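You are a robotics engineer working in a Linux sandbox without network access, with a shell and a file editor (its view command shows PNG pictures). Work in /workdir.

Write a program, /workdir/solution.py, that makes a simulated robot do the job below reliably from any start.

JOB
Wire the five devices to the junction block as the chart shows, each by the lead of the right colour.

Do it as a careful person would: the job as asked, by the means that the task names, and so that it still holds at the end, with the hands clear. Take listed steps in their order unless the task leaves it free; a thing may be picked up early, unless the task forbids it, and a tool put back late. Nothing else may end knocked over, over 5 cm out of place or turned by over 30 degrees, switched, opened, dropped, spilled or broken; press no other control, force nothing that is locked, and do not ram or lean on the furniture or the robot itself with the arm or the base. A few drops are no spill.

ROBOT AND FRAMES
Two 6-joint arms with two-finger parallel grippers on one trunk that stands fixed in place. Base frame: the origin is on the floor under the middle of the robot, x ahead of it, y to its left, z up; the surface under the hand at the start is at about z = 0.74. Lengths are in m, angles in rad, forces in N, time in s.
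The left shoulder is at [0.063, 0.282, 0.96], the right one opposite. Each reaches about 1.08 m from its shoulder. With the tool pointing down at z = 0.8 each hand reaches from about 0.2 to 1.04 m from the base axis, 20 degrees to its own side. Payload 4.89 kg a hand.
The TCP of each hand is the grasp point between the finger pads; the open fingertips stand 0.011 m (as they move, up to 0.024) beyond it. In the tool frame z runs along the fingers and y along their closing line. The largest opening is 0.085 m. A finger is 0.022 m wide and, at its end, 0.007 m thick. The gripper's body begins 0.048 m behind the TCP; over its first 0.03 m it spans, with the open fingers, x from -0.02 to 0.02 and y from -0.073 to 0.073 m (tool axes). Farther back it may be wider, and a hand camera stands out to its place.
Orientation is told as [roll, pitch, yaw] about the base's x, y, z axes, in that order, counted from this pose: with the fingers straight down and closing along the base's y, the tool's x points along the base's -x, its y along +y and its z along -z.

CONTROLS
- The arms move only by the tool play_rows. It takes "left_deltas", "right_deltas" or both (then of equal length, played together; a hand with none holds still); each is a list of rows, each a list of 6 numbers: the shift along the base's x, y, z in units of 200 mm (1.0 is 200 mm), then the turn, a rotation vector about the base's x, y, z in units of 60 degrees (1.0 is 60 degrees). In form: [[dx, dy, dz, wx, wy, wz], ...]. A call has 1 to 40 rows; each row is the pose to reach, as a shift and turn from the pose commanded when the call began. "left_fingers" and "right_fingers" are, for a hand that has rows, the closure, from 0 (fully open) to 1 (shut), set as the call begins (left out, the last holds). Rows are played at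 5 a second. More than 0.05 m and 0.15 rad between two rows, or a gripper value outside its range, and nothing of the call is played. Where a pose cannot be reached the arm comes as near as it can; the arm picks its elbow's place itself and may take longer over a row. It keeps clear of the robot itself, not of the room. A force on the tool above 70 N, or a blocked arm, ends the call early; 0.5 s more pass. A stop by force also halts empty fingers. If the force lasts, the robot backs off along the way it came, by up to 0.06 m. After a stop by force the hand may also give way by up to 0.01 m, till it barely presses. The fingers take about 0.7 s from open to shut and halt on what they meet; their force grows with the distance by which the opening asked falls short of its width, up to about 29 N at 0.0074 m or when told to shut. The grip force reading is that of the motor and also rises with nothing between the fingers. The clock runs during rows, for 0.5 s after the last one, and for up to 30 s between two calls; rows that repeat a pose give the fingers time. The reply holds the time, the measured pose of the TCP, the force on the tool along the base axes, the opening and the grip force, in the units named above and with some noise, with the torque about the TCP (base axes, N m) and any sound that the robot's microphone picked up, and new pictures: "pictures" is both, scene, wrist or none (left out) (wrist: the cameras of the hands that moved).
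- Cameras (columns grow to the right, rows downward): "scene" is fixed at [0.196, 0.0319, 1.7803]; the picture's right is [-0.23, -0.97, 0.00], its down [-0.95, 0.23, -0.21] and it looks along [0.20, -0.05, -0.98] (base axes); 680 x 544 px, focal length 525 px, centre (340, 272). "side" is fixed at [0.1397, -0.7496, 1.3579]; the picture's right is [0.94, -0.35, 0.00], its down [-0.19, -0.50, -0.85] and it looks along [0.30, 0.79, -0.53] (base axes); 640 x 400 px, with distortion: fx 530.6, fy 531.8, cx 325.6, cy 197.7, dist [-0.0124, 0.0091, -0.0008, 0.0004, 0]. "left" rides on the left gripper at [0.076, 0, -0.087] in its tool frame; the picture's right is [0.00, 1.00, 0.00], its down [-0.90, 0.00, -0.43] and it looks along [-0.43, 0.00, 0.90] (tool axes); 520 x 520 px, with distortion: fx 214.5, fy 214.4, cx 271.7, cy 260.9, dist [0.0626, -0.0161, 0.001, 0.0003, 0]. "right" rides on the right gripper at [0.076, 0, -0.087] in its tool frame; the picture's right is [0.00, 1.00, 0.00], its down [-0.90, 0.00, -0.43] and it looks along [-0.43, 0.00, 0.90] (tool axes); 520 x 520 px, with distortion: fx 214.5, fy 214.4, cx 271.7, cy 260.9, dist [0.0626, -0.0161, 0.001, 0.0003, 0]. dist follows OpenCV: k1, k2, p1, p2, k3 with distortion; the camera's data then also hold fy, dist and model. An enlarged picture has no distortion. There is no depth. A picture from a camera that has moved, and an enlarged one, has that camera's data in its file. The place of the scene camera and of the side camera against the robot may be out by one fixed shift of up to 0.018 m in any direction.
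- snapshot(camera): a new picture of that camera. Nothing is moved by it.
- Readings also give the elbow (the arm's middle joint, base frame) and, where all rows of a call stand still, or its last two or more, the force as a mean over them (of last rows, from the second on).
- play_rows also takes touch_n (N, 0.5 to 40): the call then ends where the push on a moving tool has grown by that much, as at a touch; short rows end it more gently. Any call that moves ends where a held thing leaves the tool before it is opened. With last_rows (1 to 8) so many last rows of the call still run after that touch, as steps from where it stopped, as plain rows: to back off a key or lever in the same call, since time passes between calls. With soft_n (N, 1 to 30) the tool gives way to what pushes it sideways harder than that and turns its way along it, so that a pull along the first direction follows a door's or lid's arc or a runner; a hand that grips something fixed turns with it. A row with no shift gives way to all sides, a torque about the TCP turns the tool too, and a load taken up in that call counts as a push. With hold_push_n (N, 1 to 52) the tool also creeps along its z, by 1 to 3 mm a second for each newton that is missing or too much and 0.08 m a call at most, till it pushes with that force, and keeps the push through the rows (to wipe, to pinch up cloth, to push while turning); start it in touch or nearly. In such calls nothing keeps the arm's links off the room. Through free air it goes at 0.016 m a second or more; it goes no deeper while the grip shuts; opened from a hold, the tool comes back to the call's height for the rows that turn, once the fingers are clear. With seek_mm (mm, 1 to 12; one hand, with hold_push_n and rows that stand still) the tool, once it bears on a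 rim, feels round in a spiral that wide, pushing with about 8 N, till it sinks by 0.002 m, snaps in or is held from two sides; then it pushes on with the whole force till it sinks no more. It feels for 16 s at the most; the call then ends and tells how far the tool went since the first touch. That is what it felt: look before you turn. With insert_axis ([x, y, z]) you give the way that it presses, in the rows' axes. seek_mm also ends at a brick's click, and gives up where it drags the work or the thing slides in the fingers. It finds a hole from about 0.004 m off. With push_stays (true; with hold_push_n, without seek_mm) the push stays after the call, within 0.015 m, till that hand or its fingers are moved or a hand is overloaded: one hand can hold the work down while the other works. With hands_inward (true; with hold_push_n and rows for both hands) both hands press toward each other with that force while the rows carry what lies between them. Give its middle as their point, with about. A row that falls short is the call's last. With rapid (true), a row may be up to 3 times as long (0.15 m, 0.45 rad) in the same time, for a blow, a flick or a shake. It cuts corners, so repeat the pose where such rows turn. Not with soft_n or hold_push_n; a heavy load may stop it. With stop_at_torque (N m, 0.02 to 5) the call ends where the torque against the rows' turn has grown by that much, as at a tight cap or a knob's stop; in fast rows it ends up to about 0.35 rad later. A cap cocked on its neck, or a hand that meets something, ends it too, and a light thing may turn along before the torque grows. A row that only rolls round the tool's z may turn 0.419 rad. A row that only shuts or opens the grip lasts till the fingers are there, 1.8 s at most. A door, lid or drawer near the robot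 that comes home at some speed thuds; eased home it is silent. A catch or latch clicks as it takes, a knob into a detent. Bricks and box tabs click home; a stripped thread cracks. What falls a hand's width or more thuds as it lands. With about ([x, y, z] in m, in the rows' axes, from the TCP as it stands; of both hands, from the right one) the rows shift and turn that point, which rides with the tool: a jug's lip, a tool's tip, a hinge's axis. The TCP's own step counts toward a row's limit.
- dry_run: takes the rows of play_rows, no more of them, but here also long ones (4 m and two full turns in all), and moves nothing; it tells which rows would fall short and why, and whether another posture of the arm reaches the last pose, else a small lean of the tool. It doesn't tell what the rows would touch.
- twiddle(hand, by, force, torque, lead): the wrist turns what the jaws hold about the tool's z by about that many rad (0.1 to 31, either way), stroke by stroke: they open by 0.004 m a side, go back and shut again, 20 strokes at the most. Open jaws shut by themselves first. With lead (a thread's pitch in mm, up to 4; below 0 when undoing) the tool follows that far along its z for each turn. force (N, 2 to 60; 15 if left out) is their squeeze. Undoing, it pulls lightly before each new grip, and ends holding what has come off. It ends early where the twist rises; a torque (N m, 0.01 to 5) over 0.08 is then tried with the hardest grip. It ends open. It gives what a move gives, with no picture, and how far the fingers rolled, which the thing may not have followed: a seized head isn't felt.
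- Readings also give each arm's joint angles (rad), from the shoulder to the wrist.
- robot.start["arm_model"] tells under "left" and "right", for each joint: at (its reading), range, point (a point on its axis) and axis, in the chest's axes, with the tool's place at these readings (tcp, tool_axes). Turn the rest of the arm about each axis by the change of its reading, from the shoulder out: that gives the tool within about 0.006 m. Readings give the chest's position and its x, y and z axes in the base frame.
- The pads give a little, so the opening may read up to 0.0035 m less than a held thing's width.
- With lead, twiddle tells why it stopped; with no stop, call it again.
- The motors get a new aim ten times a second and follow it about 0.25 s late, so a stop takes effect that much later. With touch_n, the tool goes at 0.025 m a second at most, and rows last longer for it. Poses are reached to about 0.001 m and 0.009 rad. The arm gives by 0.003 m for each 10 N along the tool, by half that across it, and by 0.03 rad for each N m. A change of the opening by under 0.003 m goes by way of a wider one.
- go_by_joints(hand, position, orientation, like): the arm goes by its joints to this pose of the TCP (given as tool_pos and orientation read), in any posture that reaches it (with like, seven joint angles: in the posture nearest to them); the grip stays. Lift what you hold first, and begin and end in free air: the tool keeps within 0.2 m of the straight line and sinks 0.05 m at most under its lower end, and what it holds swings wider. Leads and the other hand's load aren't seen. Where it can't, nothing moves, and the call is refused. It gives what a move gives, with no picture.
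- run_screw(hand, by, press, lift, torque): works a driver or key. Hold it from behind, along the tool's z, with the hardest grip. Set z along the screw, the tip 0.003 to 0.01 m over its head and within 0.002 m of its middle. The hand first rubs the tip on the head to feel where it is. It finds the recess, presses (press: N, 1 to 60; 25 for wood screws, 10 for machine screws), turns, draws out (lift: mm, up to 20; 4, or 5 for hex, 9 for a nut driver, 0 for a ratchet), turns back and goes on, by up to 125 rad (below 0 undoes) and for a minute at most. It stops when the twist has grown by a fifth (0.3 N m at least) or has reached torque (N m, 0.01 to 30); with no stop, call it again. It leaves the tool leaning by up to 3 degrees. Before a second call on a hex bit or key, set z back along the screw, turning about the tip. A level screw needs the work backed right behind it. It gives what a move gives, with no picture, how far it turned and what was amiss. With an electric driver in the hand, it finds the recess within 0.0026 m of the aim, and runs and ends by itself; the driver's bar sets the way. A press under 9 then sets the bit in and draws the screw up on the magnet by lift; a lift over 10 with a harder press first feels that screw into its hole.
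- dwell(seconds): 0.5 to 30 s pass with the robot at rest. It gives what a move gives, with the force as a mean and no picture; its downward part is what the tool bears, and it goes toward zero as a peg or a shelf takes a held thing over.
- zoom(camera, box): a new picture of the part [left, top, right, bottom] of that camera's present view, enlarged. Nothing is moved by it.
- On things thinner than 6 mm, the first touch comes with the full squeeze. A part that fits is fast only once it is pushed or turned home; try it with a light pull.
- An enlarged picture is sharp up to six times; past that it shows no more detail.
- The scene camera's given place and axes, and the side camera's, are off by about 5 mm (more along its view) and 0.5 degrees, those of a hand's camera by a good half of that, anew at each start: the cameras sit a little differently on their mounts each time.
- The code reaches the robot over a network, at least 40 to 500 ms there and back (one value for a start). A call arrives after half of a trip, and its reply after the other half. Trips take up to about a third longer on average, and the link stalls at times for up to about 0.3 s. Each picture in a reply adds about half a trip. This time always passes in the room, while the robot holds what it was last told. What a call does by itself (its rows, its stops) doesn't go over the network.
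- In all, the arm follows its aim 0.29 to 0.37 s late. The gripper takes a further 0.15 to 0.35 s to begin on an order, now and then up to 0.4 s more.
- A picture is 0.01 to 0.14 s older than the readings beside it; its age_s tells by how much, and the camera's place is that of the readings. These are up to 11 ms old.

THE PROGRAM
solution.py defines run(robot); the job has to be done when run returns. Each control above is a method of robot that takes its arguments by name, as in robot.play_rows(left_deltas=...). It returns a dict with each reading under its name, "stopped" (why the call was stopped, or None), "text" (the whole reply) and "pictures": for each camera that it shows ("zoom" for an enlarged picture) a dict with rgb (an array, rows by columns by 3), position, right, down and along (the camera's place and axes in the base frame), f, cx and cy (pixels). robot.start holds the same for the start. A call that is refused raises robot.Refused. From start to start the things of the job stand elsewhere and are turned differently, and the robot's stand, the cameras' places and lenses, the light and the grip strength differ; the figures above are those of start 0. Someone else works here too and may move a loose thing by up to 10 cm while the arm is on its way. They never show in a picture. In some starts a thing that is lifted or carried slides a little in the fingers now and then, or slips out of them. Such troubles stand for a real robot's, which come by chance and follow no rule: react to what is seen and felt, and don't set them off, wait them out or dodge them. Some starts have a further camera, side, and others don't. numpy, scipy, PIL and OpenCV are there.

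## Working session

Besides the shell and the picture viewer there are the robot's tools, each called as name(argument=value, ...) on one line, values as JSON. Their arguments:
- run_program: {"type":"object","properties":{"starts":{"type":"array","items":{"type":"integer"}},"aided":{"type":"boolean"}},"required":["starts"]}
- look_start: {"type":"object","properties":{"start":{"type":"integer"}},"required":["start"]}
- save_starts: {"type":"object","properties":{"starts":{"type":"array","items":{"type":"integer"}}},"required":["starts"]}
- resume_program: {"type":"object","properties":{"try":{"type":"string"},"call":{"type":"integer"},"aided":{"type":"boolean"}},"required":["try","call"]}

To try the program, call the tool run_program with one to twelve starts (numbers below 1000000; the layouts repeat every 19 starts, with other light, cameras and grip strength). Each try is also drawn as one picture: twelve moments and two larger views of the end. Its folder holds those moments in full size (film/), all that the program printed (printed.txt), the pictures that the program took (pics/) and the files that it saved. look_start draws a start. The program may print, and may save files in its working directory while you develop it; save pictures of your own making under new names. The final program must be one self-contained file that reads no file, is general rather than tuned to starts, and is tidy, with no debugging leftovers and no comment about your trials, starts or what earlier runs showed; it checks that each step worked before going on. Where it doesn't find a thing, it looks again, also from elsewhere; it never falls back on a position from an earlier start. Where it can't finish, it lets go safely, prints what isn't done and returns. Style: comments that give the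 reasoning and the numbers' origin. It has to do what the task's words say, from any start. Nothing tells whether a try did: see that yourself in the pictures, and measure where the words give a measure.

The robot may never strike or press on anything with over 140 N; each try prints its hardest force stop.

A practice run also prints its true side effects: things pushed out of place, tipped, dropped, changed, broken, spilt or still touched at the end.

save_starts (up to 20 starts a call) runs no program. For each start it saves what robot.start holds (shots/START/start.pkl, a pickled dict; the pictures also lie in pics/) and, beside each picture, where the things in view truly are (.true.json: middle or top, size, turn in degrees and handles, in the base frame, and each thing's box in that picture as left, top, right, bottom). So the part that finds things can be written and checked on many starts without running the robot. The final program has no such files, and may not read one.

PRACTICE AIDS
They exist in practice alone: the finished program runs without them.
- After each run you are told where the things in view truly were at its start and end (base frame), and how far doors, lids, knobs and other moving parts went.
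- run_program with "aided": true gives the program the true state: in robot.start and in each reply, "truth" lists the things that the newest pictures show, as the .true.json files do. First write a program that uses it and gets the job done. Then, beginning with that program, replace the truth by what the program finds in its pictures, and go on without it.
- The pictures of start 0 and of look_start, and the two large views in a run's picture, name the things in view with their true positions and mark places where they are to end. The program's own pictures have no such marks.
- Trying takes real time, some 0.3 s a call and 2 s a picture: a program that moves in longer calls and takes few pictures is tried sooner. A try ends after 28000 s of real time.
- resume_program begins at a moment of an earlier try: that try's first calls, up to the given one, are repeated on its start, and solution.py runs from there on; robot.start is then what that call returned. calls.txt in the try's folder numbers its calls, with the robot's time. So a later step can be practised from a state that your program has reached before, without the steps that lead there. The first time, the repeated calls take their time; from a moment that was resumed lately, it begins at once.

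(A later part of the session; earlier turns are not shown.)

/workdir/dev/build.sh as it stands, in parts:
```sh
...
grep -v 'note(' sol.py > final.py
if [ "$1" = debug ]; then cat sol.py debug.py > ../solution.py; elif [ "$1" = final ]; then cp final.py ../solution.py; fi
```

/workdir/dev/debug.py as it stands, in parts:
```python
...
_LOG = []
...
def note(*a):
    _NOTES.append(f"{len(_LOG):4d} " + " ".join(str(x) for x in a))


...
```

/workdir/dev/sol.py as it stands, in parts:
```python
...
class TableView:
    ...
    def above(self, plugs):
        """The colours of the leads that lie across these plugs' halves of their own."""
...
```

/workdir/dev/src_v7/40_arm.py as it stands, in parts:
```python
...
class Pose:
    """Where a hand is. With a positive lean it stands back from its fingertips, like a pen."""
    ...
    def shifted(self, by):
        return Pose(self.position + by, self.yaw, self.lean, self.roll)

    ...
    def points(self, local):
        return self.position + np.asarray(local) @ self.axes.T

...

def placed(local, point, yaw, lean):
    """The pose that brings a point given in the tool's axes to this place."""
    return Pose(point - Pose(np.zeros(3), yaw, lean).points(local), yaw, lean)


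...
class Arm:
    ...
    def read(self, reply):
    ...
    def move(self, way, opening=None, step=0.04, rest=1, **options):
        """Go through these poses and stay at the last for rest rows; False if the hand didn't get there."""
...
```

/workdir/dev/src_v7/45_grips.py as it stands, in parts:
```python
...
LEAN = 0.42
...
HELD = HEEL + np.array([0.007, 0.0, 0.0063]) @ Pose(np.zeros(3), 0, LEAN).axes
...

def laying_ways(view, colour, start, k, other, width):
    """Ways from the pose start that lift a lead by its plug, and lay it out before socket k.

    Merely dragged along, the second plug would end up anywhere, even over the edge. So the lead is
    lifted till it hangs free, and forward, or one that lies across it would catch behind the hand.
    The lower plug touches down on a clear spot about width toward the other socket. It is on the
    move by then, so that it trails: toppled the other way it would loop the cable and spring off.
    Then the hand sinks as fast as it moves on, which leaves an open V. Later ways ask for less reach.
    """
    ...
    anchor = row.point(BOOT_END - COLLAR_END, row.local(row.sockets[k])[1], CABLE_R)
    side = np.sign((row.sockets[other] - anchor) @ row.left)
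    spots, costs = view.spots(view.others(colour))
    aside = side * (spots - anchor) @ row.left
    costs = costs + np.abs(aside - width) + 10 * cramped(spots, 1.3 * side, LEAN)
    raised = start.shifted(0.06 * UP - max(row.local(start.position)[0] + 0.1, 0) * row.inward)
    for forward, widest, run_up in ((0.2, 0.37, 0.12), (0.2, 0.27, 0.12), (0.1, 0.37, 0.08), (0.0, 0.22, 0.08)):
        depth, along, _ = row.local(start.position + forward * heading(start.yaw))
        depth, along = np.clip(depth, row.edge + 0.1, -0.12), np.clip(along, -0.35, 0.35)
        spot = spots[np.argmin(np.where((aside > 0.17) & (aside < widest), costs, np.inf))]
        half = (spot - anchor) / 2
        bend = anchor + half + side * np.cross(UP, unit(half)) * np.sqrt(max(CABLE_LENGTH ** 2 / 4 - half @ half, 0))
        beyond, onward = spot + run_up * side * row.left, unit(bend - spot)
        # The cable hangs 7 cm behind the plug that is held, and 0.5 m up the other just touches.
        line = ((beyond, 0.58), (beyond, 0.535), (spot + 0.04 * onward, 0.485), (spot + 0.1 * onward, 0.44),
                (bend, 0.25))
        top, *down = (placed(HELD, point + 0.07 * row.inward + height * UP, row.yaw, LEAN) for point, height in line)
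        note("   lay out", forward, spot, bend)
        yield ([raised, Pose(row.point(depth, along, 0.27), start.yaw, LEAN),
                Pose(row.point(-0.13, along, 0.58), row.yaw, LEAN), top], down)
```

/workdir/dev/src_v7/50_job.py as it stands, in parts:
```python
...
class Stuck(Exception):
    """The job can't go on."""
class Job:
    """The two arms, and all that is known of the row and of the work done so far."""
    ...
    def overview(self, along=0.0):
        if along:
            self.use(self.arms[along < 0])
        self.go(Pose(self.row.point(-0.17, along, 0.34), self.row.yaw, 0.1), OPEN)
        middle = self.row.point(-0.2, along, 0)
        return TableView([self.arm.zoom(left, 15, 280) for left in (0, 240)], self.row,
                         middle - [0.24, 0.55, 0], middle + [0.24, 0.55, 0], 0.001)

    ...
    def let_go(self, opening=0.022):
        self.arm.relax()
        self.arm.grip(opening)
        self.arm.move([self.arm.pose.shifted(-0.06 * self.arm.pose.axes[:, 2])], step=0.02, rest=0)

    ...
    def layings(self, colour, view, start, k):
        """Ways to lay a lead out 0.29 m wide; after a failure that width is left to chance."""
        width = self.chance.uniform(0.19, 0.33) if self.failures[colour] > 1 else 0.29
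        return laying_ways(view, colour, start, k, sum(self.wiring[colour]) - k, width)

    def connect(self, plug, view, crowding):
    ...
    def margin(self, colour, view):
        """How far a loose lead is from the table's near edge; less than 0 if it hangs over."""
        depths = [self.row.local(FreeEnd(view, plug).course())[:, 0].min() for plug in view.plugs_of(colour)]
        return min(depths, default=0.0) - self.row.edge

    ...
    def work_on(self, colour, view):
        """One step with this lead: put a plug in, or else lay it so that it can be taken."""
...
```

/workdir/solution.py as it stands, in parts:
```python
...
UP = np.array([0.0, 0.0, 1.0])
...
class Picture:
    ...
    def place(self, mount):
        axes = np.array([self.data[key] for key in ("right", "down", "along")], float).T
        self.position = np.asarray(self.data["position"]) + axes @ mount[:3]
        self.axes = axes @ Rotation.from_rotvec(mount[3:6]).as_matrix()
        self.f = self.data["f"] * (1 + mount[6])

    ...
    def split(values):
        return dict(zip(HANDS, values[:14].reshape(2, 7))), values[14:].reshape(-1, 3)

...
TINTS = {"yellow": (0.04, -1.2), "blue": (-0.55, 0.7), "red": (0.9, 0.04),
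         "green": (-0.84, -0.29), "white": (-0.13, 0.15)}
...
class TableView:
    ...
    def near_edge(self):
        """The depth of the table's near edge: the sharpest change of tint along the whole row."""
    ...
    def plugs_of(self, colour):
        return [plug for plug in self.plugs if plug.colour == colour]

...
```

```bash
cd /workdir/dev; ls ../runs | tail -60; cat nn.sh; cat ov.py; cat t_tru.py; d=$(ls -d ../runs/026*start105); head -60 $d/notes.txt
```

```text
018_start58
018_start59
019_start57
019_start59
019_start61
019_start68
020_start76
020_start77
020_start78
020_start79
020_start80
020_start81
020_start82
020_start83
020_start84
020_start85
020_start86
020_start87
021_start88
021_start89
021_start90
021_start91
021_start92
021_start93
021_start94
021_start95
021_start96
021_start97
021_start98
021_start99
022_start88
022_start95
023_start88
024_start88
025_start88
026_start100
026_start103
026_start105
026_start107
026_start109
026_start111
026_start112
026_start113
026_start114
026_start115
026_start117
026_start126
027_start126
028_start0
028_start1
028_start10
028_start105
028_start12
028_start126
028_start14
028_start31
028_start50
028_start69
028_start8
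028_start88
#!/bin/bash
# nn.sh RUN [from] [to]: brief notes
grep -vE "heard.*snap|changed by|seated|outermost|dry " ../runs/$1/notes.txt | awk -v a=${2:-0} -v b=${3:-99999} '$1>=a && $1<=b' | sed -E 's/ +/ /g; s/ 0\.74[0-9]*\]/]/; s/([0-9]\.[0-9]{4})[0-9]+/\1/g' | cut -c1-170
"""ov.py RUN:call ... : overviews at (or just before) those calls; RUN:lo-hi all between"""
from rl import *
ims=[]
for a in sys.argv[1:]:
    r,c=a.split(':');R=Run(r);ov=R.overviews()
    sel=[]
    for q in c.split(','):
        if '-' in q:
            lo,hi=map(int,q.split('-'));sel+=[p for p in ov if lo-2<=p[0]['n']<=hi]
        else: sel.append([p for p in ov if p[0]['n']<=int(q)][-1])
    for pair in sel:
        m=R.row.point(-0.2,0,0)
        pts=sol.grid(m+[0.23,0.47,0.004],(0,-1,0),(-1,0,0),625,280,0.0015)
        im=np.zeros((280,625,3),np.uint8)
        for z in pair:
            p=R.pic(z);h=p.holds(pts,1);im[h]=np.clip(p.sample(pts)[h]*1.3,0,255)
        cv2.putText(im,f"{r[-2:]} n={pair[1]['n']}",(4,270),0,0.55,(0,255,0),1);ims.append(im)
mont(ims,3,'../v/a.png')
"""t_tru.py RUN colour lo hi: truth of that lead at each call"""
import pickle,sys,numpy as np
L=pickle.load(open(f'../runs/{sys.argv[1]}/log.pkl','rb'))['log']
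c=sys.argv[2];lo,hi=int(sys.argv[3]),int(sys.argv[4])
for n,name,kw,e in L[lo-1:hi]:
    if name!='play_rows': continue
    h='left' if 'left_deltas' in kw else 'right'
    ps=[(t['centre'],t['tilt'],t['yaw']) for t in e.get('truth',[]) if t['name']==c+' plug']
    ld=[t['corners'] for t in e.get('truth',[]) if t['name']==c+' lead']
    print(n,h[0],np.round(e[h+'_tool_pos'],3),np.round(e[h+'_orientation'][2],2),'F',e[h+'_wrist_force'],e[h+'_grip_width'],e['clock'],ps, ld if len(sys.argv)>5 else '')
  21 row [0.6601 0.4598 0.7807] [0.6595 0.1725 0.7811] [ 0.6593 -0.2102  0.7813] 0.00015
  24 chart [(array([0, 1, 2, 3, 4]), np.float64(0.58)), (array([0, 1, 2, 3, 4]), np.float64(0.4)), (array([1, 4, 6, 2, 5]), np.float64(0.21))]
  27 edge -0.3439999999999999
  30      outermost yellow 0.244
  30      outermost blue 0.069
  30      outermost red 0.037
  30      outermost green 0.109
  30      outermost white 0.144
  30    pile blue on white woven True
  30    pile white on blue woven True
  30 ROUND 0 blue 1 clock 60.7
  30    blue plug [0.4236 0.0779 0.7479] 2.07 score 1.59 room 0.045 crowding 0.0 covered 0
  30    lay out 0.2 [0.496  0.3651 0.7432] [0.3798 0.1438 0.7432]
  30       dry right hand would fall short: row 9, 10, 11, 12, 13 (row 9: joint 3 at its end (1 is at the shoulder); short by 0.034 m and 0.209 rad; another posture of the arm reaches the last pose)
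  35    blue plug [0.4238 0.0775 0.7479] 2.08 score 1.6 room 0.045 crowding 0.0 covered 0
  39    take high -0.0001 width 0.0135
  44    to 7 held [ 0.845  -0.0066 -0.2027] 0.065 0.85
  44    lean 0.35
  45       heard 46 snap
  45       stopped 46 stopped in row 27 (left hand): the force on the tool changed by as much as was asked; the 
  46    pushed 0.0135 [ 0.3  0.1 -0.7] [ 0.001   0.0001 -0.0003] {'snap'}
  50       seated [0.0007 0.0002] 0.92
  53      outermost yellow 0.244
  53      outermost red 0.037
  53      outermost green 0.109
  53      outermost white 0.006
  53 ROUND 1 white 1 clock 161.0
  53    white plug [0.5679 0.07   0.7479] -0.25 score 1.54 room 0.027 crowding 1.4 covered 0
  53    white plug [ 0.359  -0.0747  0.7479] -1.57 score 1.52 room 0.045 crowding 0.0 covered 0
  53    lay out 0.2 [0.4507 0.0802 0.7432] [ 0.3748 -0.1581  0.7432]
  53       dry left hand would fall short: row 7, 8 (row 7: joint 3 at its end (1 is at the shoulder); short by 0.047 m and 0.227 rad; another posture of the arm reaches the last pose)
  55       dry right hand would fall short: row 10 (row 10: joint 3 at its end (1 is at the shoulder); short by 0.025 m and 0.0 rad; another posture of the arm reaches the last pose)
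  56    lay out 0.2 [0.4807 0.0501 0.7432] [ 0.3718 -0.175   0.7432]
  56       dry right hand would fall short: row 10 (row 10: joint 3 at its end (1 is at the shoulder); short by 0.013 m and 0.0 rad; another posture of the arm reaches the last pose)
  57       dry left hand would fall short: row 8, 9 (row 8: joint 3 at its end (1 is at the shoulder); short by 0.047 m and 0.227 rad; another posture of the arm reaches the last pose)
  58    lay out 0.1 [0.4507 0.0802 0.7432] [ 0.3748 -0.1581  0.7432]
  61    white plug [ 0.3595 -0.0749  0.7479] -1.57 score 1.57 room 0.045 crowding 0.0 covered 0
  65    take high -0.0001 width 0.0138
  70    to 12 held [ 0.4471 -0.1729 -0.7701] 0.006 0.88
  70    lean 0.42
  71       heard 72 snap
  71       stopped 72 stopped in row 27 (left hand): the force on the tool changed by as much as was asked; the 
  72    pushed 0.0138 [-1.  -0.1  0.3] [ 0.0013 -0.0002 -0.0004] {'snap'}
  76       seated [0.0007 0.0001] 0.87
  79      outermost yellow 0.243
  79      outermost red 0.028
  79      outermost green 0.111
  79 ROUND 2 white 1 clock 263.1
  79    white plug [0.4671 0.1167 0.7479] 1.23 score 1.56 room 0.045 crowding 0.24 covered 0
  82    white plug [0.4664 0.116  0.7479] 1.28 score 1.59 room 0.045 crowding 0.24 covered 0
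  86    take high 0.0001 width 0.014
  89    to 8 held [ 2.731  -0.3422  3.3412] 0.069 0.91
  89    lean 0.35
  90       heard 91 snap
  90       stopped 91 stopped in row 27 (left hand): the force on the tool changed by as much as was asked; the 
  91    pushed 0.014 [-0.5 -0.8 -0.2] [ 0.0019  0.0001 -0.0009] {'snap'}
  95       seated [0.0007 0.0003] 0.93
  98      outermost yellow 0.243
  98      outermost red 0.028
  98      outermost green 0.111
```

```bash
cd /workdir/dev; python3 ov.py 026_start105:30,53 026_start100:30-60 026_start117:30-60; python3 t_tru.py 026_start105 white 28 54 c | cut -c1-420
```

```text
28 r [0.49  0.09  1.081] 0.0 F [-1.4, 0.3, 0.6] 0.0853 60.7 [([0.57, 0.002, 0.747], 91, 149.0), ([0.612, -0.024, 0.747], 91, 152.0)] [[[0.459, -0.223, 0.746], [0.489, -0.237, 0.743], [0.603, -0.045, 0.747], [0.559, -0.018, 0.747]]]
32 r [ 0.33  -0.499  1.12 ] -0.0 F [-0.2, 0.2, -0.8] 0.0853 73.7 [([0.57, 0.002, 0.747], 91, 149.0), ([0.612, -0.024, 0.747], 91, 152.0)] [[[0.459, -0.223, 0.746], [0.489, -0.237, 0.743], [0.603, -0.045, 0.747], [0.559, -0.018, 0.747]]]
34 l [0.387 0.144 0.95 ] 2.07 F [0.0, 1.2, 0.3] 0.0851 79.2 [([0.57, 0.002, 0.747], 91, 149.0), ([0.612, -0.024, 0.747], 91, 152.0)] [[[0.459, -0.223, 0.746], [0.489, -0.237, 0.743], [0.603, -0.045, 0.747], [0.559, -0.018, 0.747]]]
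36 l [0.428 0.073 0.818] 2.08 F [-0.2, -0.5, 1.1] 0.0253 82.2 [([0.57, 0.002, 0.747], 91, 149.0), ([0.612, -0.024, 0.747], 91, 152.0)] [[[0.459, -0.223, 0.746], [0.489, -0.237, 0.743], [0.603, -0.045, 0.747], [0.559, -0.018, 0.747]]]
37 l [0.427 0.073 0.79 ] 2.09 F [-0.6, 0.3, 0.7] 0.0253 83.7 [([0.57, 0.002, 0.747], 91, 149.0), ([0.612, -0.024, 0.747], 91, 152.0)] [[[0.459, -0.223, 0.746], [0.489, -0.237, 0.743], [0.603, -0.045, 0.747], [0.559, -0.018, 0.747]]]
38 l [0.427 0.071 0.768] 2.09 F [0.0, -0.3, 0.3] 0.0253 87.5 [([0.57, 0.002, 0.747], 91, 149.0), ([0.612, -0.024, 0.747], 91, 152.0)] [[[0.459, -0.223, 0.746], [0.489, -0.237, 0.743], [0.603, -0.045, 0.747], [0.559, -0.018, 0.747]]]
39 l [0.427 0.071 0.768] 2.08 F [-0.1, -0.4, -0.6] 0.0135 90.1 [([0.57, 0.002, 0.747], 91, 149.0), ([0.612, -0.024, 0.747], 91, 152.0)] [[[0.459, -0.223, 0.746], [0.489, -0.237, 0.743], [0.603, -0.045, 0.747], [0.559, -0.018, 0.747]]]
40 l [0.539 0.321 1.328] -0.0 F [0.3, 0.2, 0.6] 0.0135 119.9 [([0.569, 0.071, 0.75], 81, 127.0), ([0.358, -0.076, 0.747], 91, -3.0)] [[[0.325, 0.169, 0.743], [0.357, -0.054, 0.747], [0.547, 0.076, 0.753], [0.353, 0.188, 0.749]]]
41 l [0.559 0.485 1.343] -0.0 F [-0.5, -0.1, -0.6] 0.0135 127.9 [([0.569, 0.071, 0.75], 81, 127.0), ([0.358, -0.076, 0.747], 91, -3.0)] [[[0.325, 0.169, 0.743], [0.357, -0.054, 0.747], [0.547, 0.076, 0.753], [0.353, 0.188, 0.749]]]
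42 l [0.459 0.134 0.991] 0.0 F [0.6, 0.2, 0.1] 0.0135 136.5 [([0.569, 0.071, 0.75], 81, 127.0), ([0.358, -0.076, 0.747], 91, -3.0)] [[[0.325, 0.169, 0.743], [0.357, -0.054, 0.747], [0.547, 0.076, 0.753], [0.353, 0.188, 0.749]]]
43 l [0.574 0.073 0.83 ] 0.0 F [0.9, 0.4, -0.7] 0.0135 140.8 [([0.568, 0.071, 0.75], 81, 123.0), ([0.359, -0.078, 0.747], 91, -3.0)] [[[0.321, 0.162, 0.742], [0.358, -0.056, 0.747], [0.546, 0.076, 0.753], [0.35, 0.185, 0.748]]]
45 l [0.616 0.074 0.802] -0.0 F [-0.2, -0.2, 0.0] 0.0135 143.9 [([0.568, 0.071, 0.75], 81, 121.0), ([0.359, -0.078, 0.747], 91, -3.0)] [[[0.321, 0.162, 0.743], [0.358, -0.056, 0.747], [0.546, 0.076, 0.753], [0.35, 0.185, 0.749]]]
46 l [0.635 0.074 0.801] 0.0 F [0.3, 0.1, -0.7] 0.0135 150.4 [([0.569, 0.07, 0.75], 81, 120.0), ([0.359, -0.078, 0.747], 91, -3.0)] [[[0.322, 0.162, 0.743], [0.358, -0.056, 0.747], [0.547, 0.076, 0.753], [0.35, 0.186, 0.749]]]
47 l [0.635 0.074 0.801] 0.0 F [0.0, 0.1, 0.1] 0.0216 153.0 [([0.569, 0.07, 0.75], 81, 120.0), ([0.359, -0.078, 0.747], 91, -3.0)] [[[0.322, 0.162, 0.743], [0.358, -0.056, 0.747], [0.547, 0.076, 0.753], [0.35, 0.186, 0.749]]]
48 l [0.615 0.074 0.858] 0.0 F [0.3, 0.5, 0.0] 0.0218 154.6 [([0.569, 0.07, 0.75], 81, 120.0), ([0.359, -0.078, 0.747], 91, -3.0)] [[[0.322, 0.162, 0.743], [0.358, -0.056, 0.747], [0.547, 0.076, 0.753], [0.35, 0.186, 0.749]]]
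49 l [0.59  0.073 0.931] 0.0 F [-0.9, -0.6, 0.0] 0.0218 156.8 [([0.569, 0.07, 0.75], 81, 120.0), ([0.359, -0.078, 0.747], 91, -3.0)] [[[0.322, 0.162, 0.743], [0.358, -0.056, 0.747], [0.547, 0.076, 0.753], [0.35, 0.186, 0.749]]]
51 l [0.489 0.09  1.081] -0.0 F [0.4, -0.5, -0.1] 0.0852 161.0 [([0.569, 0.07, 0.75], 81, 120.0), ([0.359, -0.078, 0.747], 91, -3.0)] [[[0.322, 0.162, 0.743], [0.358, -0.056, 0.747], [0.547, 0.076, 0.753], [0.35, 0.186, 0.749]]]
```

View /workdir/v/a.png

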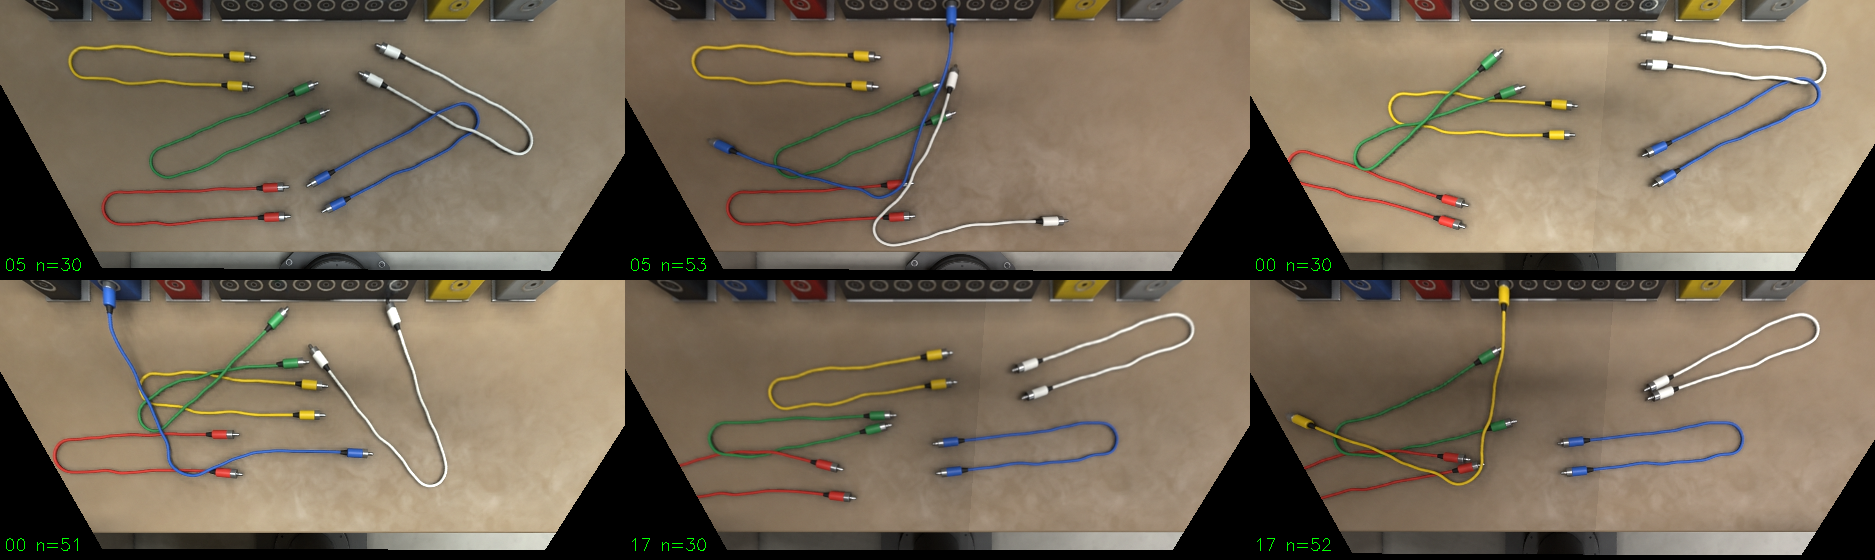

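```bash
cd /workdir/dev; python3 - <<'E'
import re
p='src/40_arm.py';s=open(p).read()
s=s.replace('''def placed(local, point, yaw, lean):
    """The pose that brings a point given in the tool's axes to this place."""
    return Pose(point - Pose(np.zeros(3), yaw, lean).points(local), yaw, lean)
''','''def placed(local, point, *angles):
    """The pose with these angles that brings a point given in the tool's axes to this place."""
    return Pose(point - Pose(np.zeros(3), *angles).points(local), *angles)
''')
open(p,'w').write(s)
p='src/45_grips.py';s=open(p).read()
s=s.replace("def laying_ways(view, colour, start, k, other, width):","def laying_ways(view, colour, start, k, other, width, roll):")
s=s.replace('''        top, *down = (placed(HELD, point + 0.07 * row.inward + height * UP, row.yaw, LEAN) for point, height in line)
''','''        top, *down = (placed(HELD, point + 0.07 * row.inward + height * UP, row.yaw, LEAN, roll)
                      for point, height in line)
''')
open(p,'w').write(s)
p='src/50_job.py';s=open(p).read()
s=s.replace('''        """Ways to lay a lead out 0.29 m wide; after a failure that width is left to chance."""
        width = self.chance.uniform(0.19, 0.33) if self.failures[colour] > 1 else 0.29
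        return laying_ways(view, colour, start, k, sum(self.wiring[colour]) - k, width)
''','''        """Ways to lay a lead out 0.29 m wide.

        A stiff cable that has landed badly would do the same again, so after a failure the width
        and the hand's roll, which twists the cable, are left to chance.
        """
        width, roll = self.chance.uniform((0.19, -0.45), (0.33, 0.45)) if self.failures[colour] > 1 else (0.29, 0.0)
        return laying_ways(view, colour, start, k, sum(self.wiring[colour]) - k, width, roll)
''')
open(p,'w').write(s)
E
grep -n "placed(" src/*.py | cut -c1-170; python3 lint.py
cat > e5.py <<'E'


import os
_START = int(os.getcwd().split("start")[-1])
_VAR = (_START // 19 + SHIFT) % 4
_FLOOR[0] = 0.1 if _VAR < 2 else 0.18


def _margins(self):
    self.overview()
    tr = next(e[3]["truth"] for e in _LOG[::-1] if e[1] == "play_rows")
    edge = self.row.point(self.row.edge, 0, 0)[0]
    return {t["name"][:-5]: (round(min(c[0] for c in t["corners"]) - edge, 3), round(max(c[0] for c in t["corners"]) - edge, 3), min(c[2] for c in t["corners"]))
            for t in tr if t["name"].endswith(" lead")}


def _wire(self):
    self.row.edge = self.overview().near_edge()
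    view = self.overview()
    pairs = [(a, b) for a in TINTS for b in view.above(view.plugs_of(a)) if a in view.above(view.plugs_of(b))]
    note("pairs", pairs)
    pair = sorted(pairs[0] if pairs else {3: ("green", "red")}.get(_START % 19, ("blue", "white")), key=lambda c: self.margin(c, view))
    self.lead = pair[_VAR % 2]
    m0 = _margins(self)
    Job.insert = lambda *a: (_ for _ in ()).throw(Stuck("done"))
    try:
        for _ in range(2):
            self.failures[self.lead] += 1
            self.work_on(self.lead, self.overview())
    except Stuck:
        tr = next(e[3]["truth"] for e in _LOG[::-1] if e[1] == "play_rows")
        self.arm.move([self.arm.pose.shifted(-0.02 * UP)])
        self.let_go()
    m1 = _margins(self)
    other = pair[1 - _VAR % 2]
    note("EXP", _START % 19, _VAR, self.lead, other, m0.get(other), m1.get(other), "all", m1)


Job.wire = _wire
E
mk(){ ./build.sh debug; python3 - <<E
s=open('../solution.py').read()
s=s.replace("np.clip(depth, row.edge + 0.1, -0.12)","np.clip(depth, row.edge + _FLOOR[0], -0.12)")
s+="\n_FLOOR=[0.1]\nSHIFT=$1\n"+open('e5.py').read()
open('../solution.py','w').write(s)
E
}; mk 0; declare -f mk > mk5.sh; python3 -c "import ast;ast.parse(open('../solution.py').read())"
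```

```text
src/40_arm.py:33:def placed(local, point, *angles):
src/40_arm.py:40:    return placed(CAMERA, target - distance * (np.sin(tilt) * heading(yaw) - np.cos(tilt) * UP), yaw, lean)
src/45_grips.py:37:        self.pose = placed(HEEL * [np.sign(lean), 1, 1], heel, yaw, lean)
src/45_grips.py:148:            way += [placed(pose.local(self.point), point, yaw, pose.lean) for point in (top, landing + 0.006 * UP)]
src/45_grips.py:182:        top, *down = (placed(HELD, point + 0.07 * row.inward + height * UP, row.yaw, LEAN, roll)
src/50_job.py:130:            self.go(placed(CAMERA, row.point(-0.14, along, 0.36), row.yaw - 2 * along, 0.85), OPEN)
src/50_job.py:201:        return placed(held, self.row.seat(k) - 0.06 * self.row.inward + 0.03 * UP, self.row.yaw, LEAN)
src/50_job.py:205:        ready = placed(HELD, self.row.seat(k), self.row.yaw, LEAN)
src/50_job.py:250:        home = placed(HELD, row.seat(k), row.yaw, LEAN)
src/50_job.py:293:        homes = (placed(arm.pose.local(pin) * [1, 0, 1], row.sockets[k], row.yaw, LEAN - pitch + left)
src/50_job.py:327:            pose = placed(HELD, spot + 0.008 * UP, arm.pose.yaw, LEAN)
src/50_job.py:382:            home = placed(HELD, row.seat(k), row.yaw, LEAN)
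unused run
undefined []
1525 lines
```

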